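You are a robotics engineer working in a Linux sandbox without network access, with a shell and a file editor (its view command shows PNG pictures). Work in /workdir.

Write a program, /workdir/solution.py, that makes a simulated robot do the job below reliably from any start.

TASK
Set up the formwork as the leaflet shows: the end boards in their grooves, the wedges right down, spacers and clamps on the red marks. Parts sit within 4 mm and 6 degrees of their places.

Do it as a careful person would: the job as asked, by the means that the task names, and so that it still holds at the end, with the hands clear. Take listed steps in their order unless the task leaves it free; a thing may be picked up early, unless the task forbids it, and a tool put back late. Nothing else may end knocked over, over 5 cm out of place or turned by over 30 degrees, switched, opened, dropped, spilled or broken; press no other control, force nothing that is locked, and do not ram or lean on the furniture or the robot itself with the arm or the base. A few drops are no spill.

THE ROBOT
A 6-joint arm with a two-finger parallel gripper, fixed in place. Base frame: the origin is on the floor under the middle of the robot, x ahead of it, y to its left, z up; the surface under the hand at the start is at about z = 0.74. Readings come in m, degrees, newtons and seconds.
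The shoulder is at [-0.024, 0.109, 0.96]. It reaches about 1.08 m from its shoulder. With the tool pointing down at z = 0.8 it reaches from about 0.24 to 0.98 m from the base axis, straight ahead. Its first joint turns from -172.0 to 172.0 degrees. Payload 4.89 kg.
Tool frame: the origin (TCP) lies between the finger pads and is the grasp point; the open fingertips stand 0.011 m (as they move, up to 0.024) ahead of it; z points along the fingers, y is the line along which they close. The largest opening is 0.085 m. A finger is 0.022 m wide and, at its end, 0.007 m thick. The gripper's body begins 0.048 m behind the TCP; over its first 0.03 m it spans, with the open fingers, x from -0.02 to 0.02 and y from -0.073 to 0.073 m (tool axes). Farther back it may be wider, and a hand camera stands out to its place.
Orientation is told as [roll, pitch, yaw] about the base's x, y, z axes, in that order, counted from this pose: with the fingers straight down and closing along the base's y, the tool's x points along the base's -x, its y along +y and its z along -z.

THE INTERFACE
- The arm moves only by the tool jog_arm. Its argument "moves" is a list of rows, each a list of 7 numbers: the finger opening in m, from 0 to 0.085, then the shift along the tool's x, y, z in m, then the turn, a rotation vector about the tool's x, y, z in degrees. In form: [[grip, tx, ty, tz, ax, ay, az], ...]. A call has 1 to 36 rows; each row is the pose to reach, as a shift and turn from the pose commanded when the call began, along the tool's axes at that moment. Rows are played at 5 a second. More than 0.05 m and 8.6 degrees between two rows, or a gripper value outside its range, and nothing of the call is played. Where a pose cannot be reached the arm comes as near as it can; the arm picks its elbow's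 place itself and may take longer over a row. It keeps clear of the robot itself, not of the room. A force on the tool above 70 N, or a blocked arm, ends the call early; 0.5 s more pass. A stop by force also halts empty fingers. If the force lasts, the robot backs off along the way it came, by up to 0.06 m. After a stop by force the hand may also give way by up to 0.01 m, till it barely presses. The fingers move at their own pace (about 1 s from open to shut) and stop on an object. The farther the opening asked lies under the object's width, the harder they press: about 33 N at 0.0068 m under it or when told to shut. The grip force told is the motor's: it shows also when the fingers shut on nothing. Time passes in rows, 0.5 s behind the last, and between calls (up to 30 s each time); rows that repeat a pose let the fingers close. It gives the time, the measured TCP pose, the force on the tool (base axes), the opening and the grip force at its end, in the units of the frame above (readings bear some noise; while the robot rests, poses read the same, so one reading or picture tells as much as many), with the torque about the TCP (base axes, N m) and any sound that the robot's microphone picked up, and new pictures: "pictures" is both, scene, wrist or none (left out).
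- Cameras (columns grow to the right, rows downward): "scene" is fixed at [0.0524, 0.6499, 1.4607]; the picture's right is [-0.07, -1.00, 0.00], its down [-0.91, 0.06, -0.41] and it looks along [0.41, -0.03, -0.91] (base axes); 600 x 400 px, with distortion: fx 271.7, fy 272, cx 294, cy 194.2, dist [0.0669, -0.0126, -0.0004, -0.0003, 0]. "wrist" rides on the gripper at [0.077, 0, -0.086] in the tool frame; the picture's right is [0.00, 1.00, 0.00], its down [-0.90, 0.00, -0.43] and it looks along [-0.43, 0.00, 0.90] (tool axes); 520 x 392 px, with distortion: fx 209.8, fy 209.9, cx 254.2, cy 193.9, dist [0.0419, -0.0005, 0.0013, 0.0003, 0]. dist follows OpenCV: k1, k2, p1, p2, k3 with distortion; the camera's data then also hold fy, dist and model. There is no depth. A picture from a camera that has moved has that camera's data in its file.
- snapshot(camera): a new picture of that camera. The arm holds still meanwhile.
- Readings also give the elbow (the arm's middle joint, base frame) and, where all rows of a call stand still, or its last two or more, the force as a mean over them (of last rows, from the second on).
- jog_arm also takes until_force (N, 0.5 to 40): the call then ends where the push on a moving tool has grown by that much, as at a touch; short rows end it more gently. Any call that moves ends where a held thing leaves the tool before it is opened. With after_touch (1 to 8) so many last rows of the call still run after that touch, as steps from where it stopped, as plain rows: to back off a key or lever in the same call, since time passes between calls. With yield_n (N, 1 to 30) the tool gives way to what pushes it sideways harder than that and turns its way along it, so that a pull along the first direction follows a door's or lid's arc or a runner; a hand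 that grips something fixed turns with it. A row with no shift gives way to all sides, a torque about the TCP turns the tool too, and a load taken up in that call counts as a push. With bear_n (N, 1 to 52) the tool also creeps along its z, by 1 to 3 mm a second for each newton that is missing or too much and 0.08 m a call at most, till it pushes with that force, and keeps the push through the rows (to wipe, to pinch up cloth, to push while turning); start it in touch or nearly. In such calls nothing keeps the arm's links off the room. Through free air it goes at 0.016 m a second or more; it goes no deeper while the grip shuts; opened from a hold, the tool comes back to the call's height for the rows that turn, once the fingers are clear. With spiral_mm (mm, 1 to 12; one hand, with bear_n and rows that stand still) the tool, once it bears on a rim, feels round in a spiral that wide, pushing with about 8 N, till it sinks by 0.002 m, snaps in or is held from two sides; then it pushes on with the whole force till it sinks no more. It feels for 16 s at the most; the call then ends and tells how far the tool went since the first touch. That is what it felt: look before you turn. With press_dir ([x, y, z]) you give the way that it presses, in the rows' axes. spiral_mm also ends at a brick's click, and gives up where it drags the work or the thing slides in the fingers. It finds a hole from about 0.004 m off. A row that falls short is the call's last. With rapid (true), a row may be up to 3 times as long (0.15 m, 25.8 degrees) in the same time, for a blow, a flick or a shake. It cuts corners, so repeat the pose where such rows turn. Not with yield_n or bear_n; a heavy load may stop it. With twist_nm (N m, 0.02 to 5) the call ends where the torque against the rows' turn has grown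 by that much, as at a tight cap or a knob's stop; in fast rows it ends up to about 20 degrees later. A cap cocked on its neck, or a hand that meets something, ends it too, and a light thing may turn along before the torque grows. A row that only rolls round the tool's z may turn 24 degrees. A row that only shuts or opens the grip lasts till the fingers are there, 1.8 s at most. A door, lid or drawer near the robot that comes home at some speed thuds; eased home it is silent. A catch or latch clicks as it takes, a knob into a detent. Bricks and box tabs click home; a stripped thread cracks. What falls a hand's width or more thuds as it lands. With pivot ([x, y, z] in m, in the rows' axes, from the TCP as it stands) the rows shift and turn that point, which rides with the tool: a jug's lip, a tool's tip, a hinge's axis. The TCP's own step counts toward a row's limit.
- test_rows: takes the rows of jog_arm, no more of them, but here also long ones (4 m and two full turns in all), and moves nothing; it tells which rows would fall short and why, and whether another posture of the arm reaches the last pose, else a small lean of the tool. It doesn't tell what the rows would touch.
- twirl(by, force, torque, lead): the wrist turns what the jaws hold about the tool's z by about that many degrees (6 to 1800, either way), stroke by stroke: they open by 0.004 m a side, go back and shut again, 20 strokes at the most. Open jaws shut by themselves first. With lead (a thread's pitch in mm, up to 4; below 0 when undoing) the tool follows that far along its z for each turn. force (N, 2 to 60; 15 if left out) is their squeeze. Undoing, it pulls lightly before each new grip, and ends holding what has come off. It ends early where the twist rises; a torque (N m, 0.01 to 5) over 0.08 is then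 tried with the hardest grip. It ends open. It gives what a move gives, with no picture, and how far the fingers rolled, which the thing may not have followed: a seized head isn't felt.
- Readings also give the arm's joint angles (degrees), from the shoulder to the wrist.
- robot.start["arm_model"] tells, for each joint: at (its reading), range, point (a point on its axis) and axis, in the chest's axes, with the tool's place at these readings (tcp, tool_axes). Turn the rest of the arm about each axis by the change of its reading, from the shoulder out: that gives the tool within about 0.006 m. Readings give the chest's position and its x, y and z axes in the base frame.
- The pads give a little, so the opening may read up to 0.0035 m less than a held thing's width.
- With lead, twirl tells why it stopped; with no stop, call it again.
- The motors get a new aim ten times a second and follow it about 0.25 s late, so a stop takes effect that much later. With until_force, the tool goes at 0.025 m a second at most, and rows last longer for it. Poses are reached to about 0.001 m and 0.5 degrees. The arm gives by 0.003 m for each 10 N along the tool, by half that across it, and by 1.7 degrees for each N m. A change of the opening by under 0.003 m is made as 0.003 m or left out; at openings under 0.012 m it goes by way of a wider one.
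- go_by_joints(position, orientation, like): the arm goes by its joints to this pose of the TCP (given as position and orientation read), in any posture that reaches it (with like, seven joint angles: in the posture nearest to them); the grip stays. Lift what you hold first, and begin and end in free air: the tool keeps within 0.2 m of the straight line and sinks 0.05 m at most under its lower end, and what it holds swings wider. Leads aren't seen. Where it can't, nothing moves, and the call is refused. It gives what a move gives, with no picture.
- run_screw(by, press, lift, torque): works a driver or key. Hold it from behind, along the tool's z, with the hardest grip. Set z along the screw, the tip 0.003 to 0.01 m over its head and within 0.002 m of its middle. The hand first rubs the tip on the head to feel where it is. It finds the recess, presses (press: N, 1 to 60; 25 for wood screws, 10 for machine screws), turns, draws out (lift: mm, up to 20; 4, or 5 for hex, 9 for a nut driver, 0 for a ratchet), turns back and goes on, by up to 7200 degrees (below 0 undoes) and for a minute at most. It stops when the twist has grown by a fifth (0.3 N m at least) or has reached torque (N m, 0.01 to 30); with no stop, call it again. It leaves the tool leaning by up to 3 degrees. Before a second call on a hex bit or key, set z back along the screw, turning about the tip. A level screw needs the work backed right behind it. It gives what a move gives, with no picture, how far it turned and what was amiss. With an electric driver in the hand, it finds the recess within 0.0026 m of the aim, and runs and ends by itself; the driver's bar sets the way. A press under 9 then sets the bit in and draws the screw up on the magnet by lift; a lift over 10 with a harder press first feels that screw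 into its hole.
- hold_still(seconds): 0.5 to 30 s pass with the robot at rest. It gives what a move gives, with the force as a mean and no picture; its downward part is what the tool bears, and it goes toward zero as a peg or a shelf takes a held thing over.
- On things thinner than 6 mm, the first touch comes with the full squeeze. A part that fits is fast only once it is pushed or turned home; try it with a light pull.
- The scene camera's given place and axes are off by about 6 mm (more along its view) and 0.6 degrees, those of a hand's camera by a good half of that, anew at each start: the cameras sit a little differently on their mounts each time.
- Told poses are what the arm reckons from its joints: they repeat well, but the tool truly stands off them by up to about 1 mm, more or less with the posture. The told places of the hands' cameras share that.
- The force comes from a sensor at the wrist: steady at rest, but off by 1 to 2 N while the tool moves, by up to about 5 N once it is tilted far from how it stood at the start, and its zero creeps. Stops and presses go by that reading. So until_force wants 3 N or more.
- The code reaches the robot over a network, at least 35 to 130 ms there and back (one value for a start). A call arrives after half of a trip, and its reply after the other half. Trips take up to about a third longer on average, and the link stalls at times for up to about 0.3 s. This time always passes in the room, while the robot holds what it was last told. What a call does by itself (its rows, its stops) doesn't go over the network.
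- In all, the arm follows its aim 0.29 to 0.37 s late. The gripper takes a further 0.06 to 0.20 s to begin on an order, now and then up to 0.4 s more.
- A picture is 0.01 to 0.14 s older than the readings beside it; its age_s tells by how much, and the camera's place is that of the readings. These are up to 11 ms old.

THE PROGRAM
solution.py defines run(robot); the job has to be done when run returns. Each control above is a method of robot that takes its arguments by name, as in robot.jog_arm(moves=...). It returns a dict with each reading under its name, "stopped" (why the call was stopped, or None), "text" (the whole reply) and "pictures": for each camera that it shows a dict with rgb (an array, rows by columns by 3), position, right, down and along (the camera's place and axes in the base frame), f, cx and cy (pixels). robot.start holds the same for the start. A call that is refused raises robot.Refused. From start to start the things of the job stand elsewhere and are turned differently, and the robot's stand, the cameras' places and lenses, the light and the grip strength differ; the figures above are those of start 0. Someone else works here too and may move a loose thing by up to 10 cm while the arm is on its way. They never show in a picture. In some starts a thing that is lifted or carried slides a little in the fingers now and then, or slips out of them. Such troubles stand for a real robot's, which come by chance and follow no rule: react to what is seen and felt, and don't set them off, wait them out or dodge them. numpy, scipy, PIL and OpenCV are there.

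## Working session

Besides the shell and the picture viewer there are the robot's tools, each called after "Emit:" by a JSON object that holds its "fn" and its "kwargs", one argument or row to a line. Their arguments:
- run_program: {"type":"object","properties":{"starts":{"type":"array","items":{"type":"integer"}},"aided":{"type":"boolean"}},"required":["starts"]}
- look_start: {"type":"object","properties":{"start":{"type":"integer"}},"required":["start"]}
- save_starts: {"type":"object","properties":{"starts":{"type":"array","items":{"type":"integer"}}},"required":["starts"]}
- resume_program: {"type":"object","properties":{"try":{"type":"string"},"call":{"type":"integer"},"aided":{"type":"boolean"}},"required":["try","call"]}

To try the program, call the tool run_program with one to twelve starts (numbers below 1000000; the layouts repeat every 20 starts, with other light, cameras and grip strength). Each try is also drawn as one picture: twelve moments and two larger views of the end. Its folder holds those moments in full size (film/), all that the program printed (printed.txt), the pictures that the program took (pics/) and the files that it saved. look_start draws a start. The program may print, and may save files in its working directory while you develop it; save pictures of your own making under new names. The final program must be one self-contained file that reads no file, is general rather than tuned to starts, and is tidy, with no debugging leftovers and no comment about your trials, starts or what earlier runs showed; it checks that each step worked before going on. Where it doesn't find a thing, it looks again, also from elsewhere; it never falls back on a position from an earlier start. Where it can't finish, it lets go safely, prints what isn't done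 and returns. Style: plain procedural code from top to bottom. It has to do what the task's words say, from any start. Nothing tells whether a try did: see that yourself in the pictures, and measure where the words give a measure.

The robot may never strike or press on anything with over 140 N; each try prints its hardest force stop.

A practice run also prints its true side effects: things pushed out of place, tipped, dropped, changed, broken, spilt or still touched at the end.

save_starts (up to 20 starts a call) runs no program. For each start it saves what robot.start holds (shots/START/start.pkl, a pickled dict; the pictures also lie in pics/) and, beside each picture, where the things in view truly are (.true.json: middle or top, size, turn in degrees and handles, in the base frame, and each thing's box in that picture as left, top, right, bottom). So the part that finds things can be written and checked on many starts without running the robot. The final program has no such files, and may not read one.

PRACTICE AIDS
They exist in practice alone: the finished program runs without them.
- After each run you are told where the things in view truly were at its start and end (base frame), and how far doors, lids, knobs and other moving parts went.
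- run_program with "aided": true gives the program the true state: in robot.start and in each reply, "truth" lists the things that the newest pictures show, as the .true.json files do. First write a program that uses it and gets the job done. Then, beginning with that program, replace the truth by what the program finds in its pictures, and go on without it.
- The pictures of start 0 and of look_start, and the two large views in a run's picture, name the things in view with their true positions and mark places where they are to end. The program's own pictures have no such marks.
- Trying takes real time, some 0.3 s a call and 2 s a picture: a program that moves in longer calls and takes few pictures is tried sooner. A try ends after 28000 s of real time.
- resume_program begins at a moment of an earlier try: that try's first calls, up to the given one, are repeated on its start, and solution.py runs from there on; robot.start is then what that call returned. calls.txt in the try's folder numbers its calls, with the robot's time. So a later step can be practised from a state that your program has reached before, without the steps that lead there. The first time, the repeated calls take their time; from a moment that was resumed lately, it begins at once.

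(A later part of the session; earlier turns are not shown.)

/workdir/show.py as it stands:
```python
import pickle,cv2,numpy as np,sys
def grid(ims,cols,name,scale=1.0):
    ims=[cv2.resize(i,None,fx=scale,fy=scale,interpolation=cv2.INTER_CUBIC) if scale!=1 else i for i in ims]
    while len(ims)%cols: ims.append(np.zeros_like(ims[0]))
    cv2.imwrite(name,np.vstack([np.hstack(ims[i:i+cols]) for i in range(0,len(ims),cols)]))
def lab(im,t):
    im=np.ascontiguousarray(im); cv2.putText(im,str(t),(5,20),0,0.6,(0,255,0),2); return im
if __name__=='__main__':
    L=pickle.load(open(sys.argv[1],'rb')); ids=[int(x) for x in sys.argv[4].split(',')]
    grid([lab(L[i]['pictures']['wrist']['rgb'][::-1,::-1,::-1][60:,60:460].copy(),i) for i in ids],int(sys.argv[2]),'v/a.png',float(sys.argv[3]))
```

```bash
cd /workdir && cat src/f_form.py src/g_task.py src/x_dev.py
```

```text
# ---------------------------------------------------------------- the form

# The leaflet's steps. A place is a kind of part and a side of the plate.
STEPS = [(kind, side) for kind in ("side", "end", "wedge", "spacer", "bar", "pipe", "clamp") for side in (1, -1)]
NAMES = dict(side="side board", end="end board", wedge="wedge", spacer="spacer", bar="bar", pipe="pipe", clamp="clamp")

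# How far above its place a part waits for the last look, and how far above it it first meets a rim.
HOVER = dict(side=32, end=82, wedge=80, spacer=82, bar=62, pipe=26, clamp=42)
ENTRY = dict(side=13, end=70, wedge=38, spacer=70, bar=10, pipe=14, clamp=30)

# How hard a part that is well in may be pushed, and how far above its place it may then be let go.
PUSH = dict(side=7, end=7, wedge=18, spacer=7, bar=7, pipe=7, clamp=12)
SHORT = dict(side=5, end=20, wedge=14, spacer=8, bar=7.5, pipe=7, clamp=18)
PRESSED = ("end", "wedge", "clamp")


def home(place):
    """Where the leaflet puts a part."""
    kind, side = place
    return state["plate"]["pose"] @ dict(
        side=frame((0, side * 62.6, FLOOR), (0, 0, 90 + side * 90)), end=frame((side * 125, 0, FLOOR), (0, 0, 90)),
        wedge=frame((side * 38, -78.4, FLOOR + 0.3), (3.4, 0, 0)), spacer=frame((side * 85, 0, FLOOR), (0, 0, 90)),
        bar=frame((0, side * 25, FLOOR + 22.2)), pipe=frame((side * 35, 0, FLOOR)),
        clamp=frame((side * 85, 0, RIM - 30.2), (0, 0, 90)))[kind]


def part_at(place):
    return next((thing for thing in state["things"] if thing["place"] == place), None)


def spanning(kind, first, last, z):
    """The level pose, at a height over the table, whose x runs through two points."""
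    return frame((*(first + last)[:2] / 2, state["table"] + z), (0, 0, heading(last - first)))


def point_of(place, point):
    """A point of a set part, given as it would lie in the plate's frame if the part were right at home."""
    part = part_at(place)
    return carry(part["pose"] @ inv(home(place)) @ state["plate"]["pose"], point)


def target(place):
    """Where to set a part so that it fits those that are set already."""
    kind, side = place
    plate = state["plate"]["pose"]
    if place == ("side", -1):
        return shifted(home(place), -2 * plate[:3, 1])
    if kind in ("end", "spacer", "clamp"):
        x, _, z = carry(inv(plate), home(place)[:3, 3])
        first, last = (point_of(("side", s), (x, s * 58, RIM)) for s in BOTH)
        if kind == "end":
            return spanning(kind, first, last, z)
        return shifted(home(place), plate[:3, 1] * carry(inv(plate), (first + last) / 2)[1])
    if kind == "bar":
        pose = spanning(kind, *(point_of(("spacer", s), (s * 85, side * 25, FLOOR + 22)) for s in BOTH), FLOOR + 22.2)
        return pose @ frame((-carry(inv(plate), pose[:3, 3])[0], 0, 0))
    return home(place)


def goals_for(place):
    """The poses in which a part may be let go at its place, each with the way in and a cost.

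    The back board and the wedges go in aslant, along the rail and the blocks. A spacer may be let
    go on one edge, leaning inward so that the knuckles clear the end board, and a wedge part way down.
    """
    kind, side = place
    plate, pose = state["plate"]["pose"], target(place)
    way = plate[:3, :3] @ (0, -0.09 if kind == "wedge" or place == ("side", 1) else 0, 1)
    variants = [(pose, 0, 0)]
    if kind == "spacer":
        edge = plate @ frame((side * 74, 0, FLOOR))
        variants += [(edge @ frame((side * lean / 12, 0, 0), (0, -side * lean, 0)) @ inv(edge) @ pose, 0, lean / 6) for lean in range(6, 25, 3)]
    if kind == "wedge":
        variants += [(shifted(pose, way * short), short, 2 + short / 4) for short in (6, 12)]
    return [dict(pose=each, rest=final, way=way, hover=HOVER[kind] - short, entry=ENTRY[kind] - short,
                 spare=0 if short else 12, cost=cost, place=place)
            for variant, short, cost in variants for each, final in zip(alike(kind, variant), alike(kind, pose))]


def offset(kind, pose, wanted):
    """How far a part is off a pose, in mm at its middle and in degrees, and its pose as named nearest to that."""
    named = max(alike(kind, pose), key=lambda each: np.trace(wanted[:3, :3].T @ each[:3, :3]))
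    middle, axis = SHAPES[kind]["middle"], dict(bar=0, pipe=2).get(kind)
    turn = norm(turn_of(inv(wanted) @ named))
    if axis is not None:
        turn = np.degrees(np.arcsin(min(1, norm(np.cross(wanted[:3, axis], named[:3, axis])))))
    return norm(carry(named, middle) - carry(wanted, middle)), turn, named


# ---------------------------------------------------------------- looking around

SURVEY = [(-300, 130), (-480, 30), (-330, -80), (0, -230), (300, -180), (480, -120), (480, 80), (300, 20), (250, 240), (430, 260)]
SECOND_SURVEY = [(500, 300), (330, 330), (130, 180), (380, 130), (540, -10), (400, -290), (170, -250), (-130, -280),
                 (-430, -230), (-500, 200), (-330, 300), (-130, 180)]


def add_thing(kind, pose=None):
    state["things"].append(dict(kind=kind, pose=pose, place=None, last=None))
    return state["things"][-1]


def find_plate(first):
    """Finds the plate in the scene picture, else with the hand camera from high up."""
    views = [first]
    for swing in (None, 20, 60, -20, -60):
        if swing is not None:
            travel(spin(z=swing) @ frame((480, 0, state["table"] + 340)) @ DOWN, 85)
            views = [snap("scene"), snap()]
        poses = [fit("plate", guess @ spin(z=turn), views, doubt=(20, 20, 6, 0.5, 0.5, 5), reaches=(3, 2, 1.5))
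                 for guess in guesses("plate", UPRIGHT, views, (frame((0, 0, state["table"])), 100, 900, -700, 900), 4) for turn in (0, 180)]
        pose = max(poses, key=lambda each: rate("plate", each, views)[0], default=None)
        if pose is not None and rate("plate", pose, views)[0] > 0.58:
            return frame((*pose[:2, 3], state["table"]), (0, 0, heading(pose[:3, 0])))
    raise Trouble("the base plate was not found")


def measure_plate():
    """Looks at the plate from several sides, which also calibrates the hand camera."""
    plate = state["plate"]
    middle = carry(plate["pose"], (0, 0, FLOOR))
    views = []
    for turn, away, pitch in ((0, 300, 10), (0, 230, -15), (90, 250, -12), (150, 270, 15), (-90, 250, -12)):
        views += view_of(middle, heading(middle) - 12 + turn, away, [pitch])
    if len(views) < 3:
        raise Trouble("the base plate is out of reach")
    state["bias"] = reading_bias(views)
    calibrate(plate, views)
    if rate("plate", plate["pose"], views)[0] < 0.6:
        raise Trouble("the base plate could not be measured")
    state["table"] = plate["pose"][2, 3]
    return views


def find_things(views=()):
    """Looks for what has no pose: round where it was last, then all over the bench, then from other sides."""
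    plate = state["plate"]["pose"]
    for thing in lacking():
        if thing["pose"] is None and thing["last"] is not None:
            spot = np.r_[thing["last"][:2, 3], state["table"]]
            near = [view for turn, away in ((0, 350), (50, 300), (-50, 300)) for view in view_of(spot, heading(spot) + turn, away)]
            review(near)
            search(near, (frame(spot), -170, 170, -170, 170), [thing["kind"]])
    views = list(views)
    for spots in (SURVEY, SECOND_SURVEY):
        if lacking():
            views += [view for spot in spots for view in view_of(carry(plate, (*spot, 0)))]
            review(views, 450)
            search(views, (plate, -620, 640, -400, 440))


def survey():
    """Finds the plate, the leaflet and all parts."""
    state["plate"] = add_thing("plate", find_plate(make_view(state["robot"].start["pictures"]["scene"])))
    wall = add_thing("wall", state["plate"]["pose"])
    views = measure_plate()
    plate = wall["pose"] = state["plate"]["pose"]
    add_thing("leaflet")
    for x in (0, -150, 150):
        if lacking("leaflet"):
            views += view_of(carry(plate, (x, 200, 0)), away=400)
            search(views, (plate, -300, 300, 200, 420))
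    if lacking("leaflet"):
        raise Trouble("the leaflet, which the arm has to keep clear of, was not found")
    for kind in ["stand", "rack"] + [kind for kind, _ in STEPS]:
        add_thing(kind)
    find_things(views)


def refit_set(thing, views):
    """Refits a part that is set: right down where it was let go, unless the pictures clearly show it standing higher."""
    kind, others, start = thing["kind"], obstacles(thing), thing["let_go"]
    pivot = frame(carry(start, SHAPES[kind]["middle"]), turn_of(state["plate"]["pose"]))
    slack = 0.3 if kind == "end" else 2.5
    down = fit(kind, start, views, others, (slack, slack, 0.03, 0.03, 0.03, slack), pivot, (4, 3, 2, 1.5))
    best = evidence(kind, down, views, others) * 1.15 + 5, down
    for rise in (4, 9, 15) if kind in PRESSED else ():
        high = fit(kind, raised(start, rise), views, others, (1, 1, 3, 2, 1, 1), pivot, (4, 3, 2, 1.5))
        if high[2, 3] > down[2, 3] + 2.5:
            best = max(best, (evidence(kind, high, views, others), high), key=lambda option: option[0])
    thing["pose"] = best[1]
    check_grooves(thing, views, 8)
    edges, _, amount = rate(kind, thing["pose"], views, others)
    if amount > 0.3 and edges < 0.25:
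        lose(thing)


def inspect():
    """Looks into the form from two places and refits the parts that are set; those not seen there lose their place."""
    plate = state["plate"]["pose"]
    views = [view for x in (50, -50) for view in view_of(carry(plate, (x, -5, FLOOR)), heading(plate[:3, 1]), 255, [12])]
    if not views:
        raise Trouble("the form cannot be seen")
    for view in views:
        view["told"] = inv(drift(view, [state["plate"]], obstacles(state["plate"]))) @ view["told"]
    for thing in obstacles():
        if thing["place"]:
            refit_set(thing, views)
    review(views)


# ---------------------------------------------------------------- taking and setting a part

def take(plan, goals):
    """Looks at a part from close by, grasps it and lifts it."""
    thing = plan["thing"]
    for _ in range(3):
        tool = thing["pose"] @ plan["turn"] @ plan["grasp"]
        wide = clearance(backed(tool, LOOK), 85, obstacles()) > 10
        travel(backed(tool, LOOK), 85 if wide else plan["opening"])
        review([snap()])
        if lacking():
            raise Trouble("things are not where they were")
        seen = thing["pose"] @ plan["turn"] @ plan["grasp"]
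        if norm(seen[:3, 3] - tool[:3, 3]) < 5 and clearance(seen, plan["opening"], obstacles(thing)) > 0.8:
            break
        plan = best_grasp(thing, goals)
        if plan is None:
            raise Trouble("the part cannot be reached")
    else:
        raise Trouble("the part does not stay in one place")
    play([backed(seen, LOOK)], plan["opening"])
    if not creep(backed(seen, 35), 6, 5) or not creep(seen, 5, 3):
        raise Trouble("the fingers met something on the way to the part")
    play([seen], 0)
    if not -4.5 < state["opening"] - plan["width"] < 2:
        raise Trouble("the fingers did not close on the part")
    miss = inv(state["tool"]) @ seen
    pose = frame(miss[:3, 3] * (1, 0, 1)) @ inv(plan["grasp"])
    state["held"] = dict(thing=thing, width=plan["width"], pose=pose, grasped=pose)
    lift = HOVER[thing["kind"]] + 10 if thing["place"] else 45
    lose(thing)
    slide(raised(seen, lift))


def still_held():
    return state["held"] is not None and state["opening"] > state["held"]["width"] - 5


def surprise(change, usual, jump, scale):
    """What speaks against a change: it is either within the usual play, or a jump."""
    return min((change / usual) ** 2 / 2, jump + abs(change) / scale)


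def find_in_hand(view, touched):
    """The held part's pose in a picture. It may have sunk between the pads, or swung about them, chiefly after a touch."""
    held, tool = state["held"], view["tool"]
    kind = held["thing"]["kind"]
    pads = tool @ frame((0, 0, fingertip(held["width"]) - 8)) @ spin(y=np.degrees(np.arctan2(-tool[2, 0], -tool[2, 2])))

    def against(pose, before):
        change = inv(pads) @ pose @ inv(tool @ before) @ pads
        aside, _, down = change[:3, 3]
        return (surprise(aside, 1.2, 2, 1) + surprise(down, 1, 1 if touched or down > 0 else 4, 8)
                + surprise(turn_of(change)[1], 1, 1 if touched else 2.5, 8)) * (3 if kind == "bar" else 1)

    starts = [(held["grasped"], 0, 0)] + [(held["pose"], sink, swing) for sink in (0, 2.5, 5, 8, 11, 15, -3, -7)
                                          for swing in (0, -3, 3, -6, 6, -10, 10, -15, 15, -21, 21, -28, 28)]
    poses = [fit_held(kind, pads @ frame((0, 0, sink), (0, swing, 0)) @ inv(pads) @ tool @ start, view, pads,
                      (0.8, 0.5, 1.5 if sink else 0.5, 0.8, 1.5 if swing else 0.4, 0.5), (5, 3, 2)) for start, sink, swing in starts]
    return max(poses, key=lambda pose: held_evidence(kind, pose, view) - min(against(pose, held["pose"]), against(pose, held["grasped"]) + 0.5))


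def look_at_load(touched=False):
    """Takes a picture and finds how the part lies in the fingers; gives the picture with the part left out."""
    held, view = state["held"], snap()
    if not still_held():
        raise Trouble("the part slipped out of the fingers")
    kind, pose = held["thing"]["kind"], find_in_hand(view, touched)
    if support(view, kind, pose).mean() < 0.3:
        raise Trouble("the part in the fingers was not made out")
    held["pose"] = inv(view["tool"]) @ pose
    for piece in SHAPES[kind]["pieces"]:
        blank(view, carry(pose, piece), 3)
    return view


def choose_goal(goals):
    """The goal that suits the part as it lies in the fingers; once chosen, a goal is kept if it can be."""
    held = state["held"]
    goal = best_setting(held["thing"]["kind"], held["pose"], held["width"], goals, obstacles())[1]
    if goal is None:
        raise Trouble("the part cannot be set as it lies in the fingers")
    goal["cost"] = min(each["cost"] for each in goals) - 2
    return goal


def line_up(goals, touched):
    """Brings the held part right over one of its goals; gives that goal and the part's pose there, as the arm reckons it."""
    for _ in range(5):
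        goal = choose_goal(goals)
        tool = shifted(goal["pose"], goal["way"] * goal["hover"]) @ inv(state["held"]["pose"])
        move = inv(state["aim"]) @ tool
        if norm(move[:3, 3]) > 60 or norm(turn_of(move)) > 12:
            travel(raised(tool, 30))
            look_at_load(touched)
            continue
        slide(tool)
        view = look_at_load(touched)
        form = [thing for thing in obstacles() if thing["place"] or thing["kind"] == "plate"]
        pose = drift(view, form, ()) @ goal["pose"] if goal["place"] else goal["pose"]
        miss = inv(tool) @ shifted(pose, goal["way"] * goal["hover"]) @ inv(state["held"]["pose"])
        if norm(miss[:3, 3]) < 3 and norm(turn_of(miss)) < 2:
            return goal, pose
    raise Trouble("the part does not keep still in the fingers")


def steer(tool):
    """Goes down to a pose, and again while the readings put the held part's corners more than a hair beside it."""
    corners = carry(state["held"]["pose"], SHAPES[state["held"]["thing"]["kind"]]["corners"])
    for detour in ((0, 0, 0), (1.5, 0.7, 3), (-0.7, -1.5, 3)):
        play([shifted(tool, detour)] * 2 + [tool] * 2)
        errors = carry(state["tool"], corners) - carry(tool, corners)
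        if norm(errors[corners[:, 2] > np.median(corners[:, 2]) - 1, :2].mean(0)) < 0.5:
            return


def lower(goal, pose):
    """Lowers the held part till it bears, with more force once it is well in; gives how far it stays above its goal."""
    tool = pose @ inv(state["held"]["pose"])
    if goal["place"]:
        steer(shifted(tool, goal["way"] * min(goal["hover"] - 4, goal["entry"] + 8)))
    if creep(shifted(tool, -goal["way"] * min(3, goal["spare"])), 4) and goal["spare"]:
        creep(shifted(tool, -goal["way"] * goal["spare"]), 4, 1.5)
    if 1.5 < state["tool"][2, 3] - tool[2, 3] < goal["entry"] - 9:
        creep(shifted(tool, -2 * goal["way"]), PUSH[state["held"]["thing"]["kind"]], 1.5)
    return state["tool"][2, 3] - tool[2, 3]


def let_go(pose):
    """Opens the fingers a little and draws them back; the part is expected at a pose."""
    held = state["held"]
    play([state["aim"]], held["width"] + RELEASE)
    held["thing"].update(pose=pose, let_go=pose)
    state["held"] = None
    slide(backed(state["aim"], 30))


def set_down(goals):
    """Carries the held part to the goal that suits it and lets it go there, trying beside it if it catches on a rim."""
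    thing, plate = state["held"]["thing"], state["plate"]["pose"]
    for attempt, aside in enumerate(((0, 0), (0.7, -0.7), (-0.7, 0.7), (-1.2, -0.7), (1.2, 0.7))):
        goal, pose = line_up(goals, attempt > 0)
        height = lower(goal, shifted(pose, plate[:3, :2] @ aside))
        if not still_held():
            raise Trouble("the part slipped out of the fingers")
        if height < (SHORT[thing["kind"]] if goal["place"] else 22):
            let_go(goal["rest"])
            thing["place"] = goal["place"]
            return
        slide(shifted(state["aim"], goal["way"] * (goal["hover"] - height)))
    raise Trouble("the part does not go in")


def spare_goals(kind, rests):
    """Poses on the freest spot of the bench in front of the plate, turned every way."""
    plate = state["plate"]["pose"]
    spots = [carry(plate, (x, y, 0)) for x in range(-440, 441, 40) for y in range(-320, 1, 40)]
    spot = max((spot for spot in spots if 430 < norm(spot[:2]) < 760),
               key=lambda spot: gap(np.array([[*spot[:2], spot[2] + 15, 0]]), obstacles(), 220) - abs(norm(spot[:2]) - 580) / 5)
    poses = [frame(spot, (0, 0, yaw)) @ rest for rest in rests for yaw in range(0, 360, 45)]
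    return [dict(pose=pose, rest=pose, way=np.array([0, 0, 1.0]), hover=25, entry=0, spare=12, cost=0, place=None) for pose in poses]


def rest_of(kind, pose):
    """The way of resting on the table that is nearest to a pose."""
    rests = [resting(kind, turn) for turn in [UPRIGHT, *FALLEN[kind]]]
    return max(rests, key=lambda rest: max(rest[2, :3] @ each[2, :3] for each in alike(kind, pose)))


def with_symmetry(kind, goals):
    return [dict(goal, pose=pose, rest=pose) for goal in goals for pose in alike(kind, goal["pose"])]


def detour(thing, goals):
    """Goals on a free spot from which a part can be taken anew for its place."""
    kind, stops = thing["kind"], []
    rests = [rest_of(kind, thing["pose"])]
    if kind != "wedge" and not np.allclose(rests[0], resting(kind, UPRIGHT)):
        rests.append(resting(kind, UPRIGHT))
    pose = thing["pose"]
    for stop in spare_goals(kind, rests):
        thing["pose"] = stop["pose"]
        onward = best_grasp(thing, goals, 25)
        if onward:
            stops.append(dict(stop, cost=onward["cost"]))
    thing["pose"] = pose
    return with_symmetry(kind, stops)


def free_hand():
    """After trouble: puts a held part down on a free spot, or else opens the fingers and draws back."""
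    held = state["held"]
    if held is not None:
        play([state["aim"]] * 4)
    if still_held():
        kind = held["thing"]["kind"]
        slide(raised(state["aim"], 30))
        set_down(with_symmetry(kind, spare_goals(kind, [rest_of(kind, state["tool"] @ held["pose"])])))
        return
    if held is not None:
        held["thing"]["last"], state["held"] = state["tool"], None
    if state["grip"] == 0:
        play([state["aim"]], state["opening"] + 12)
    if headroom(bulk(state["aim"], state["opening"], None)) < 110:
        play(glide(state["aim"], backed(state["aim"], 45), 10))


def press(thing):
    """Pushes a part down with the shut fingertips."""
    top = carry(thing["pose"], (0, 0, 2 * SHAPES[thing["kind"]]["middle"][2]))
    plate = state["plate"]["pose"]
    tool = frame(top + (0, 0, fingertip(0)), (0, 0, heading(plate[:3, 1]))) @ DOWN
    travel(raised(tool, 22), 0)
    creep(raised(tool, -16), 20)
    slide(raised(state["aim"], 30))


def is_home(place, shift=3.2, turn=4.5):
    part = part_at(place)
    if part is None:
        return False
    off = offset(place[0], part["pose"], home(place))
    return off[0] < shift and off[1] < turn and part["pose"][2, 3] < home(place)[2, 3] + 0.8 * shift


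def fill(place):
    """One attempt at getting a part to a place."""
    kind = place[0]
    find_things()
    part = part_at(place)
    if part is not None and kind in PRESSED and part["pose"][2, 3] > home(place)[2, 3] + 2:
        press(part)
        inspect()
        return
    parts = [part] if part else [thing for thing in obstacles() if thing["kind"] == kind and not thing["place"]]
    if not parts:
        raise Trouble("none was found")
    goals, plan = goals_for(place), None
    for thing in parts:
        plan = best_grasp(thing, goals, plan["cost"] if plan else np.inf) or plan
    for thing in parts:
        if plan is None or plan["cost"] > 20:
            stops = detour(thing, goals)
            other = best_grasp(thing, stops, plan["cost"] if plan else np.inf)
            if other:
                plan, goals = other, stops
                break
    if plan is None:
        raise Trouble("it cannot be taken as it lies")
    take(plan, goals)
    set_down(goals)
    if part_at(place):
        inspect()


def do_step(place):
    """Fills a place, trying again after trouble."""
    why = None
    for _ in range(8):
        try:
            if why:
                free_hand()
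                inspect()
            why = None
            if not is_home(place):
                fill(place)
        except Trouble as trouble:
            why = str(trouble)
            print(f"{NAMES[place[0]]}: {why}")
        if is_home(place) and not why:
            return
    if not is_home(place, 4, 6):
        raise Trouble(f"{NAMES[place[0]]}: {why or 'it did not come to sit right'}")


def run(robot):
    state.clear()
    state.update(robot=robot, mount=np.eye(4), bias=np.zeros(3), table=740.0, things=[], held=None, grip=85.0)
    learn_arm(robot.start)
    note(robot.start)
    state["aim"] = state["tool"]
    try:
        survey()
        for place in STEPS:
            do_step(place)
    except Trouble as trouble:
        print("Stopped:", trouble)
    undone = [NAMES[place[0]] for place in STEPS if not is_home(place, 4, 6)]
    print("Not done: " + ", ".join(undone) if undone else "The formwork is set up.")cat: src/x_dev.py: No such file or directory
```

```bash
cd /workdir && cat x_dev.py ed.py h.py ov.py; ls runs
```

```text
import pickle, time, traceback, copy
np.set_printoptions(precision=1, suppress=True, linewidth=200)
LOG, TXT, WALL = [], [], [0, 0]
_print = print
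def print(*a):
    _print(*a); say('PRINT', *a); state['prints'] = state.get('prints', 0) + 1
    if state['prints'] == LIMIT and 'Not done' not in a[0] and 'Stopped' not in a[0]: raise RuntimeError('enough trouble')
LIMIT = 5
def say(*a):
    TXT.append(f"[{state.get('reply', {}).get('clock', 0):.0f} c{state.get('calls', 0)} p{len(LOG)}] " + ' '.join(str(x) for x in a))
def loc(T):
    L = inv(state['plate']['pose']) @ T
    return f"{L[:3, 3]} {Rotation.from_matrix(L[:3, :3]).as_euler('xyz', degrees=True)}"
def six(T): return f"{T[:3, 3]}{turn_of(T)}"
def hook(name, after=None, before=None):
    f = globals()[name]
    def g(*a, **k):
        ctx = before(*a, **k) if before else None
        r = f(*a, **k)
        if after: after(r, ctx, *a, **k)
        return r
    globals()[name] = g
class Spy:
    def __init__(self, robot): self.r = robot; self.start = robot.start; self.Refused = robot.Refused
    def jog_arm(self, **k):
        state['calls'] = state.get('calls', 0) + 1
        t = time.time(); r = self.r.jog_arm(**k); WALL[0] += time.time() - t
        odd = [l for l in r['text'].split('\n') if ':' not in l or 'sound' in l or 'hear' in l]
        if (r['stopped'] and 'as much as was asked' not in r['stopped']) or odd: say('STOP', r['stopped'], odd, r['width'], r['force'])
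        return r
    def snapshot(self, **k):
        state['calls'] = state.get('calls', 0) + 1
        t = time.time(); r = self.r.snapshot(**k); WALL[1] += time.time() - t; h = state['held']
        LOG.append(dict(pic=r['pictures'][k['camera']], camera=k['camera'], tool=state['tool'], opening=state['opening'], truth=r.get('truth'), mount=state['mount'], bias=state['bias'], table=state['table'], calls=state['calls'], grip=state['grip'],
                        things=[dict(t) for t in state['things']], held=h and dict(h, thing=dict(h['thing']))))
        return r
hook('fill', before=lambda p: say('=== fill', p))
hook('search', after=lambda r, c, *a, **k: say('search', f'{time.process_time() - c[1]:.0f}s', *[f"\n      {t['kind']} {loc(t['pose'])}" for t in c[0] if t['pose'] is not None and (len(c[0]) < 6 or abs(t['pose'][2, 2]) < 0.9)], 'lacking', [t['kind'] for t in lacking()]), before=lambda *a, **k: (lacking(), time.process_time()))
hook('take', before=lambda plan, goals: say('take', loc(plan['thing']['pose']), 'cost %.1f' % plan['cost'], 'grasp', plan['grasp'][:3, 3], 'slant %.0f' % slant(plan['thing']['pose'] @ plan['turn'] @ plan['grasp']), plan['opening'], 'detour' * (goals[0]['place'] is None)),
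     after=lambda r, c, *a: say('  taken', state['opening'], state['reply']['grip_force'], state['force']))
hook('review', before=lambda *a: [(t, t['pose']) for t in obstacles()],
     after=lambda r, c, *a: [say('  review', t['kind'], 'LOST ' + loc(p) if t['pose'] is None else six(inv(p) @ t['pose'])) for t, p in c if t['pose'] is None or norm(t['pose'][:3, 3] - p[:3, 3]) > 2.5])
hook('look_at_load', before=lambda *a: state['held']['pose'], after=lambda r, c, *a: (norm((inv(c) @ state['held']['pose'])[:3, 3]) > 1.2 or norm(turn_of(inv(c) @ state['held']['pose'])) > 1) and say('  inhand', six(inv(c) @ state['held']['pose'])))
hook('line_up', after=lambda r, c, *a: say('  lined', (inv(r[0]['pose']) @ r[1])[:3, 3], 'goal', loc(r[0]['pose']), 'slant %.0f' % slant(state['tool'])))
hook('steer', before=lambda t: state['calls'], after=lambda r, c, t: say('  steer', state['calls'] - c, six(inv(t @ state['held']['pose']) @ state['tool'] @ state['held']['pose'])))
hook('creep', after=lambda r, c, g, f, *a: r or f == 4 or say('  touch', f, '%.1f short' % norm(state['tool'][:3, 3] - g[:3, 3]), state['force']))
hook('lower', after=lambda r, c, goal, pose: say('  lower', '%.1f' % r, six(inv(pose) @ state['tool'] @ state['held']['pose']), state['force']))
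hook('inspect', before=lambda: [(t, t['pose']) for t in obstacles() if t['place']],
     after=lambda r, c: [say('  inspect', t['kind'], 'LOST' if t['pose'] is None else f"{t['place']} {six(inv(home(t['place'])) @ t['pose'])}") for t, p in c if t['pose'] is None or norm(t['pose'][:3, 3] - p[:3, 3]) > 0.7 or not t.get('told') and not t.update(told=1)])
hook('press', before=lambda t: say('press', t['kind']))
_run = run
def run(robot):
    try:
        _run(Spy(robot))
    except Exception:
        _print(traceback.format_exc()[-500:]); say(traceback.format_exc())
    finally:
        for p in STEPS:
            if part_at(p): say('END', p, six(inv(home(p)) @ part_at(p)['pose']))
        say('cpu', round(time.process_time()), 'wall jog/snap', np.round(WALL))
        open('trace.txt', 'w').write('\n'.join(TXT) + '\n')
        pickle.dump(dict(log=LOG, plate=state.get('plate'), things=state['things']), open('log.pkl', 'wb'))
import re
def sub(f,a,b,n=1):
    f=f if '/' in f or f.endswith('.py') else [x for x in __import__('glob').glob('src/*.py') if x.startswith('src/'+f)][0]
    s=open(f).read(); assert s.count(a)>=1,(f,a); open(f,'w').write(s.replace(a,b) if n==0 else s.replace(a,b,n))
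def redef(name,new):
    import glob
    for f in glob.glob('src/*.py'):
        s=open(f).read(); m=re.search(r'^def '+name+r'\(.*?(?=^\S|\Z)',s,re.S|re.M)
        m=re.search(r'^def '+name+r'\([^\n]*\n(?:(?:[ \t][^\n]*)?\n)*',s,re.M)
        if m:
            open(f,'w').write(s[:m.start()]+(new.strip('\n')+'\n\n\n' if new.strip() else '')+s[m.end():]); return
    raise Exception(name)
import pickle,json,time,glob,sys
for f in sorted(glob.glob('src/[a-z]_*.py')): exec(compile(open(f).read(),f,'exec'))
from show import grid,lab
np.set_printoptions(precision=2,suppress=True,linewidth=160)
NAMES={'side board':('side',180),'end board':('end',90),'oak wedge':('wedge',0),'bar spacer':('spacer',0),'reinforcing bar':('bar',90),'duct pipe':('pipe',0),'form clamp':('clamp',90),'wedge stand':('stand',0),'bar rack':('rack',90),'leaflet':('leaflet',0)}
def tpose(t):
    k,dy=NAMES[t['name']]; c=np.array(t['centre'])*1000
    if k=='bar': return k,frame(c,(0,0,t['yaw']+dy))
    return k,frame((c[0],c[1],t['foot_top_z'][0]*1000),(0,0,t['yaw']+dy))
def truth_things(lists):
    out=[]
    for L in lists:
        for t in L or []:
            if t['name'] not in NAMES: continue
            k,T=tpose(t)
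            if not any(o['kind']==k and norm(o['pose'][:2,3]-T[:2,3])<5 for o in out): out.append(dict(kind=k,pose=T,tilt=t['tilt'] if k!='bar' else 0,raw=t))
    return out
def load(run):
    D=pickle.load(open(run+'/log.pkl','rb'))
    n=int(run.split('start')[1])%20
    state.update(mount=np.eye(4),balls={},table=740.,things=[],grip=85.)
    S=pickle.load(open(f'shots/{n}/start.pkl','rb')); learn_arm(S)
    V=[make_view(d['pic'],d['tool'],d['opening']) for d in D['log']]
    plate=dict(kind='plate',pose=D['plate']); calibrate(plate,V[:5])
    state['plate']=plate; state['table']=plate['pose'][2,3]
    return V,plate,truth_things([d['truth'] for d in D['log']])
def draw(view,things,col=(0,255,0),scale=2,im=None,occl=True):
    if im is None: im=cv2.resize(view['image'].astype(np.uint8)[...,::-1],None,fx=scale,fy=scale,interpolation=cv2.INTER_CUBIC)
    for t in things:
        if t['pose'] is None: continue
        _,px,_=edges_in(view,t['kind'],t['pose'],[o for o in things if o is not t and o['pose'] is not None] if occl else [])
        for p in (px+0.5)*scale-0.5: cv2.circle(im,tuple(int(round(x)) for x in p),0 if scale<3 else 1,col,-1)
    return im
RUNS=['runs/005_start15']+sorted(glob.glob('runs/006_*'))
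def PL(n):
    p=pickle.load(open('plates.pkl','rb'))[n]; a=np.hstack([np.ravel(x) for x in p])
    return frame((a[1],a[2],740),(0,0,a[-1]))
def getlog(run):
    global D; D=pickle.load(open(run+'/log.pkl','rb')); S=pickle.load(open(f"shots/{int(run.split('start')[1])%20}/start.pkl",'rb')); learn_arm(S); return D['log']
def at(L,i):
    e=L[i]
    state['mount']=e['mount']
    if 'bias' not in e:
        b=reading_bias([make_view(x['pic'],x['tool'],x['opening']) for x in L[:5]]); print('bias',b)
        for x in L: x['tool']=shifted(x['tool'],b); x['bias']=b
    state['bias']=e['bias']; state.update(mount=e['mount'],table=e['table'],things=[dict(t) for t in e['things']],tool=e['tool'],aim=e['tool'],opening=e['opening'],held=e['held'] and dict(e['held']),grip=e.get('grip',85))
    state['plate']=state['things'][0] if state['things'] else None
    return make_view(e['pic'],e['tool'],e['opening']) if e['camera']=='wrist' else make_view(e['pic'])
def tile(L,i,scale=2,crop=None,over=True,heldpose=None):
    v=at(L,i); im=cv2.resize(L[i]['pic']['rgb'][...,::-1],None,fx=scale,fy=scale,interpolation=cv2.INTER_CUBIC); h=state['held']
    if over:
        im=draw(v,[t for t in obstacles() if t['kind']!='wall'],scale=scale,im=im)
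        if h: im=draw(v,[dict(kind=h['thing']['kind'],pose=state['tool']@(h['pose'] if heldpose is None else heldpose))],(255,255,0),scale,im)
    im=im[::-1,::-1]
    if crop: im=im[int(crop[2]*scale):int(crop[3]*scale),int(crop[0]*scale):int(crop[1]*scale)]
    return lab(im.copy(),i)
exec(open('h.py').read())
L=getlog(glob.glob('runs/'+sys.argv[1]+'*')[0]); sc=float(sys.argv[3]); crop=eval(sys.argv[5]) if len(sys.argv)>5 else None
grid([tile(L,abs(int(i)),sc,crop,not i.startswith('-')) for i in sys.argv[4].split(',')],int(sys.argv[2]),'v/a.png')
002_start1
003_start4
004_start1
005_start15
006_start0
006_start12
006_start16
006_start3
006_start7
006_start9
007_start1
008_start1
009_start0
009_start1
009_start3
009_start9
```

Emit:
{"fn": "run_program", "kwargs": {
  "starts": [0,3,9,15,16,12],
  "aided": true
}}

```text
start 0: the program ran to its end; ended at 513 s after 210 calls; force stops 0; side effects: none; picture: runs/010_start0/film.png
truly, at the start (base frame, m): side board middle [0.273, 0.756, 0.775], turned 45.0 degrees; end board middle [0.61, 0.39, 0.775], turned 23.0 degrees; oak wedge middle [0.669, 0.561, 0.782], turned 147.0 degrees; bar spacer middle [0.455, 0.18, 0.753], turned 57.0 degrees; reinforcing bar middle [0.149, 0.889, 0.757], turned -52.0 degrees; duct pipe middle [0.554, 0.341, 0.775], turned 18.0 degrees; form clamp middle [0.687, 0.277, 0.761], turned -42.0 degrees; side board middle [0.344, 0.895, 0.775], turned 48.0 degrees; end board middle [0.645, 0.45, 0.775], turned 47.0 degrees; oak wedge middle [0.878, 0.571, 0.782], turned -133.0 degrees; bar spacer middle [0.469, 0.353, 0.753], turned -40.0 degrees; reinforcing bar middle [0.174, 0.856, 0.757], turned -52.0 degrees; duct pipe middle [0.738, 0.143, 0.775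], turned 109.0 degrees; form clamp middle [0.741, 0.269, 0.761], turned -48.0 degrees
truly, at the end (base frame, m): side board middle [0.475, 0.631, 0.796], turned -45.0 degrees; end board middle [0.61, 0.39, 0.775], turned 23.0 degrees; oak wedge middle [0.669, 0.561, 0.782], turned 147.0 degrees; bar spacer middle [0.455, 0.18, 0.753], turned 57.0 degrees; reinforcing bar middle [0.149, 0.889, 0.757], turned -52.0 degrees; duct pipe middle [0.554, 0.341, 0.775], turned 18.0 degrees; form clamp middle [0.687, 0.277, 0.761], turned -42.0 degrees; side board middle [0.383, 0.538, 0.796], turned 134.0 degrees; end board middle [0.645, 0.45, 0.775], turned 47.0 degrees; bar spacer middle [0.469, 0.353, 0.753], turned -40.0 degrees; reinforcing bar middle [0.174, 0.856, 0.757], turned -52.0 degrees; duct pipe middle [0.738, 0.143, 0.775], turned 109.0 degrees; form clamp middle [0.741, 0.269, 0.761], turned -48.0 degrees; leaflet middle [0.663, 0.779, 0.873], turned -42.0 degrees; bar rack middle [0.161, 0.873, 0.75], turned -52.0 degrees
side board: the hand was stopped on its way
side board: the hand was stopped on its way
side board: the hand was stopped on its way
side board: none was found
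side board: none was found
py", line 1445, in run
    do_step(place)
    ~~~~~~~^^^^^^^
  File "solution.py", line 1429, in do_step
    print(f"{NAMES[place[0]]}: {why}")
    ~~~~~^^^^^^^^^^^^^^^^^^^^^^^^^^^^^
  File "solution.py", line 1458, in print
    if state['prints'] == LIMIT and 'Not done' not in a[0] and 'Stopped' not in a[0]: raise RuntimeError('enough trouble')
                                                                                      ^^^^^^^^^^^^^^^^^^^^^^^^^^^^^^^^^^^^
RuntimeError: enough trouble

start 3: the program ran to its end; ended at 740 s after 310 calls; force stops 0; side effects: none; picture: runs/010_start3/film.png
truly, at the start (base frame, m): side board middle [0.336, 0.698, 0.775], turned -132.0 degrees; end board middle [0.703, 0.32, 0.775], turned 47.0 degrees; oak wedge middle [0.832, 0.436, 0.788], turned -21.0 degrees; bar spacer middle [0.626, 0.158, 0.753], turned 128.0 degrees; reinforcing bar middle [0.228, 0.812, 0.757], turned -61.0 degrees; duct pipe middle [0.765, 0.487, 0.775], turned 77.0 degrees; form clamp middle [0.767, 0.224, 0.761], turned -46.0 degrees; side board middle [0.308, 0.746, 0.775], turned 45.0 degrees; end board middle [0.76, 0.36, 0.775], turned 62.0 degrees; oak wedge middle [0.895, 0.411, 0.788], turned -21.0 degrees; bar spacer middle [0.647, 0.311, 0.753], turned 134.0 degrees; reinforcing bar middle [0.247, 0.776, 0.757], turned -61.0 degrees; duct pipe middle [0.858, 0.192, 0.775], turned -14.0 degrees; form clamp middle [0.791, 0.084, 0.761], turned -48.0 degrees
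truly, at the end (base frame, m): side board middle [0.458, 0.472, 0.796], turned 135.0 degrees; end board middle [0.414, 0.604, 0.796], turned 135.0 degrees; oak wedge middle [0.472, 0.432, 0.804], turned 135.0 degrees; bar spacer middle [0.561, 0.457, 0.774], turned -135.0 degrees; reinforcing bar middle [0.485, 0.498, 0.783], turned -136.0 degrees; duct pipe middle [0.477, 0.541, 0.796], turned 90.0 degrees; form clamp middle [0.562, 0.456, 0.824], turned -45.0 degrees; side board middle [0.547, 0.56, 0.796], turned -45.0 degrees; end board middle [0.59, 0.428, 0.796], turned 135.0 degrees; oak wedge middle [0.418, 0.486, 0.804], turned 135.0 degrees; bar spacer middle [0.442, 0.577, 0.774], turned -135.0 degrees; reinforcing bar middle [0.519, 0.534, 0.783], turned -135.0 degrees; duct pipe middle [0.527, 0.492, 0.796], turned 10.0 degrees; form clamp middle [0.442, 0.576, 0.824], turned -45.0 degrees; leaflet middle [0.736, 0.766, 0.873], turned -43.0 degrees; bar rack middle [0.238, 0.794, 0.75], turned -62.0 degrees
The formwork is set up.

start 9: the program ran to its end; ended at 713 s after 308 calls; force stops 0; side effects: none; picture: runs/010_start9/film.png
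truly, at the start (base frame, m): side board middle [0.208, 0.758, 0.775], turned -134.0 degrees; end board middle [0.64, 0.506, 0.775], turned 52.0 degrees; oak wedge middle [0.651, 0.594, 0.782], turned -155.0 degrees; bar spacer middle [0.362, 0.363, 0.753], turned -138.0 degrees; reinforcing bar middle [0.186, 0.987, 0.757], turned -53.0 degrees; duct pipe middle [0.553, 0.209, 0.775], turned -157.0 degrees; form clamp middle [0.761, 0.436, 0.761], turned -54.0 degrees; side board middle [0.248, 0.878, 0.775], turned 38.0 degrees; end board middle [0.697, 0.512, 0.775], turned 47.0 degrees; oak wedge middle [0.767, 0.535, 0.788], turned -45.0 degrees; bar spacer middle [0.591, 0.453, 0.753], turned -25.0 degrees; reinforcing bar middle [0.211, 0.954, 0.757], turned -53.0 degrees; duct pipe middle [0.591, 0.321, 0.775], turned -41.0 degrees; form clamp middle [0.715, 0.205, 0.761], turned -34.0 degrees
truly, at the end (base frame, m): side board middle [0.476, 0.701, 0.796], turned -45.0 degrees; end board middle [0.521, 0.569, 0.796], turned 135.0 degrees; oak wedge middle [0.402, 0.573, 0.804], turned 135.0 degrees; bar spacer middle [0.492, 0.597, 0.774], turned -135.0 degrees; reinforcing bar middle [0.413, 0.64, 0.783], turned -135.0 degrees; duct pipe middle [0.407, 0.682, 0.796], turned -99.0 degrees; form clamp middle [0.492, 0.597, 0.824], turned -45.0 degrees; side board middle [0.388, 0.613, 0.796], turned 135.0 degrees; end board middle [0.343, 0.745, 0.796], turned 135.0 degrees; oak wedge middle [0.348, 0.627, 0.804], turned -45.0 degrees; bar spacer middle [0.37, 0.718, 0.774], turned 45.0 degrees; reinforcing bar middle [0.449, 0.675, 0.783], turned -134.0 degrees; duct pipe middle [0.456, 0.633, 0.796], turned -11.0 degrees; form clamp middle [0.371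, 0.717, 0.824], turned -45.0 degrees; leaflet middle [0.713, 0.854, 0.873], turned -41.0 degrees; bar rack middle [0.199, 0.969, 0.75], turned -53.0 degrees
The formwork is set up.

start 15: the program ran to its end; ended at 338 s after 151 calls; force stops 0; side effects: none; picture: runs/010_start15/film.png
truly, at the start (base frame, m): side board middle [0.673, 0.291, 0.775], turned 165.0 degrees; end board middle [0.76, -0.159, 0.775], turned 8.0 degrees; oak wedge middle [0.811, -0.235, 0.782], turned -142.0 degrees; bar spacer middle [0.432, -0.224, 0.753], turned 72.0 degrees; reinforcing bar middle [0.693, 0.488, 0.757], turned -72.0 degrees; duct pipe middle [0.807, 0.05, 0.775], turned 101.0 degrees; form clamp middle [0.537, -0.325, 0.761], turned -87.0 degrees; side board middle [0.654, 0.375, 0.775], turned 4.0 degrees; end board middle [0.71, -0.201, 0.775], turned 11.0 degrees; oak wedge middle [0.988, -0.234, 0.757], turned 4.0 degrees; bar spacer middle [0.537, -0.186, 0.753], turned 121.0 degrees; reinforcing bar middle [0.706, 0.449, 0.757], turned -72.0 degrees; duct pipe middle [0.724, -0.448, 0.775], turned -179.0 degrees; form clamp middle [0.605, -0.406, 0.761], turned 83.0 degrees; leaflet middle [0.952, 0.135, 0.873], turned -87.0 degrees
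truly, at the end (base frame, m): side board middle [0.557, 0.06, 0.796], turned 90.0 degrees; end board middle [0.619, 0.185, 0.796], turned 90.0 degrees; oak wedge middle [0.539, 0.022, 0.804], turned -90.0 degrees; bar spacer middle [0.432, -0.224, 0.753], turned 72.0 degrees; reinforcing bar middle [0.693, 0.488, 0.757], turned -72.0 degrees; duct pipe middle [0.807, 0.05, 0.775], turned 101.0 degrees; form clamp middle [0.537, -0.325, 0.761], turned -87.0 degrees; side board middle [0.683, 0.061, 0.796], turned -90.0 degrees; end board middle [0.619, -0.065, 0.796], turned 90.0 degrees; oak wedge middle [0.988, -0.234, 0.757], turned 4.0 degrees; bar spacer middle [0.537, -0.186, 0.753], turned 121.0 degrees; reinforcing bar middle [0.706, 0.449, 0.757], turned -72.0 degrees; duct pipe middle [0.724, -0.448, 0.775], turned -179.0 degrees; form clamp middle [0.605, -0.406, 0.761], turned 83.0 degrees; leaflet middle [0.952, 0.135, 0.873], turned -87.0 degrees; bar rack middle [0.7, 0.469, 0.75], turned -72.0 degrees
wedge: it cannot be taken as it lies
wedge: it cannot be taken as it lies
wedge: it cannot be taken as it lies
wedge: it cannot be taken as it lies
wedge: it cannot be taken as it lies
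py", line 1445, in run
    do_step(place)
    ~~~~~~~^^^^^^^
  File "solution.py", line 1429, in do_step
    print(f"{NAMES[place[0]]}: {why}")
    ~~~~~^^^^^^^^^^^^^^^^^^^^^^^^^^^^^
  File "solution.py", line 1458, in print
    if state['prints'] == LIMIT and 'Not done' not in a[0] and 'Stopped' not in a[0]: raise RuntimeError('enough trouble')
                                                                                      ^^^^^^^^^^^^^^^^^^^^^^^^^^^^^^^^^^^^
RuntimeError: enough trouble

start 16: the program ran to its end; ended at 550 s after 223 calls; force stops 0; side effects: none; picture: runs/010_start16/film.png
truly, at the start (base frame, m): side board middle [0.615, 0.367, 0.775], turned -178.0 degrees; end board middle [0.644, -0.178, 0.775], turned 24.0 degrees; oak wedge middle [0.727, -0.125, 0.747], turned 25.0 degrees; bar spacer middle [0.439, -0.129, 0.753], turned -118.0 degrees; reinforcing bar middle [0.739, 0.549, 0.757], turned -61.0 degrees; duct pipe middle [0.796, 0.003, 0.775], turned -148.0 degrees; form clamp middle [0.577, -0.276, 0.761], turned -83.0 degrees; side board middle [0.665, 0.425, 0.775], turned -2.0 degrees; end board middle [0.697, -0.176, 0.775], turned 4.0 degrees; oak wedge middle [0.779, -0.266, 0.788], turned -79.0 degrees; bar spacer middle [0.555, -0.13, 0.753], turned -113.0 degrees; reinforcing bar middle [0.759, 0.513, 0.757], turned -61.0 degrees; duct pipe middle [0.743, -0.027, 0.775], turned 33.0 degrees; form clamp middle [0.481, -0.396, 0.761], turned -147.0 degrees; wedge stand middle [0.772, -0.232, 0.758], turned -79.0 degrees; leaflet middle [0.945, 0.105, 0.873], turned -90.0 degrees
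truly, at the end (base frame, m): side board middle [0.682, 0.111, 0.796], turned -90.0 degrees; end board middle [0.62, -0.014, 0.796], turned 90.0 degrees; oak wedge middle [0.539, 0.148, 0.804], turned -90.0 degrees; bar spacer middle [0.503, -0.119, 0.751], turned -151.0 degrees; reinforcing bar middle [0.739, 0.549, 0.757], turned -61.0 degrees; duct pipe middle [0.796, 0.003, 0.775], turned -148.0 degrees; form clamp middle [0.577, -0.276, 0.761], turned -83.0 degrees; side board middle [0.557, 0.11, 0.796], turned 90.0 degrees; end board middle [0.619, 0.236, 0.796], turned 90.0 degrees; oak wedge middle [0.539, 0.072, 0.804], turned -90.0 degrees; bar spacer middle [0.62, 0.024, 0.774], turned 1.0 degrees; reinforcing bar middle [0.759, 0.513, 0.757], turned -61.0 degrees; duct pipe middle [0.743, -0.027, 0.775], turned 33.0 degrees; form clamp middle [0.481, -0.396, 0.761], turned -147.0 degrees; leaflet middle [0.945, 0.105, 0.873], turned -90.0 degrees; bar rack middle [0.749, 0.531, 0.75], turned -61.0 degrees
spacer: the hand was stopped on its way
spacer: it cannot be taken as it lies
spacer: it cannot be taken as it lies
spacer: it cannot be taken as it lies
spacer: it cannot be taken as it lies
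py", line 1445, in run
    do_step(place)
    ~~~~~~~^^^^^^^
  File "solution.py", line 1429, in do_step
    print(f"{NAMES[place[0]]}: {why}")
    ~~~~~^^^^^^^^^^^^^^^^^^^^^^^^^^^^^
  File "solution.py", line 1458, in print
    if state['prints'] == LIMIT and 'Not done' not in a[0] and 'Stopped' not in a[0]: raise RuntimeError('enough trouble')
                                                                                      ^^^^^^^^^^^^^^^^^^^^^^^^^^^^^^^^^^^^
RuntimeError: enough trouble

start 12: the program ran to its end; ended at 286 s after 120 calls; force stops 0; side effects: none; picture: runs/010_start12/film.png
truly, at the start (base frame, m): side board middle [0.358, 0.676, 0.775], turned -130.0 degrees; end board middle [0.706, 0.364, 0.775], turned 33.0 degrees; oak wedge middle [0.797, 0.509, 0.782], turned -26.0 degrees; bar spacer middle [0.558, 0.283, 0.753], turned 171.0 degrees; reinforcing bar middle [0.226, 0.867, 0.757], turned -38.0 degrees; duct pipe middle [0.969, 0.367, 0.775], turned -169.0 degrees; form clamp middle [0.852, 0.248, 0.761], turned 121.0 degrees; side board middle [0.319, 0.74, 0.775], turned 50.0 degrees; end board middle [0.76, 0.37, 0.775], turned 46.0 degrees; oak wedge middle [0.838, 0.388, 0.788], turned -43.0 degrees; bar spacer middle [0.695, 0.271, 0.753], turned -48.0 degrees; reinforcing bar middle [0.258, 0.842, 0.757], turned -38.0 degrees; duct pipe middle [1.014, 0.277, 0.775], turned -154.0 degrees; form clamp middle [0.711, 0.093, 0.761], turned 151.0 degrees
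truly, at the end (base frame, m): side board middle [0.547, 0.56, 0.796], turned -45.0 degrees; end board middle [0.706, 0.364, 0.775], turned 33.0 degrees; oak wedge middle [0.797, 0.509, 0.782], turned -26.0 degrees; bar spacer middle [0.558, 0.283, 0.753], turned 171.0 degrees; reinforcing bar middle [0.226, 0.867, 0.757], turned -38.0 degrees; side board middle [0.29, 0.769, 0.75], turned 55.0 degrees; end board middle [0.76, 0.37, 0.775], turned 46.0 degrees; oak wedge middle [0.838, 0.388, 0.788], turned -43.0 degrees; bar spacer middle [0.695, 0.271, 0.753], turned -48.0 degrees; reinforcing bar middle [0.258, 0.842, 0.757], turned -38.0 degrees; leaflet middle [0.673, 0.788, 0.873], turned -49.0 degrees; wedge stand middle [0.814, 0.411, 0.758], turned -43.0 degrees; bar rack middle [0.242, 0.854, 0.75], turned -38.0 degrees
side board: the hand was stopped on its way
side board: the hand was stopped on its way
side board: it cannot be taken as it lies
side board: it cannot be taken as it lies
side board: it cannot be taken as it lies
py", line 1445, in run
    do_step(place)
    ~~~~~~~^^^^^^^
  File "solution.py", line 1429, in do_step
    print(f"{NAMES[place[0]]}: {why}")
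    ~~~~~^^^^^^^^^^^^^^^^^^^^^^^^^^^^^
  File "solution.py", line 1458, in print
    if state['prints'] == LIMIT and 'Not done' not in a[0] and 'Stopped' not in a[0]: raise RuntimeError('enough trouble')
                                                                                      ^^^^^^^^^^^^^^^^^^^^^^^^^^^^^^^^^^^^
RuntimeError: enough trouble
```

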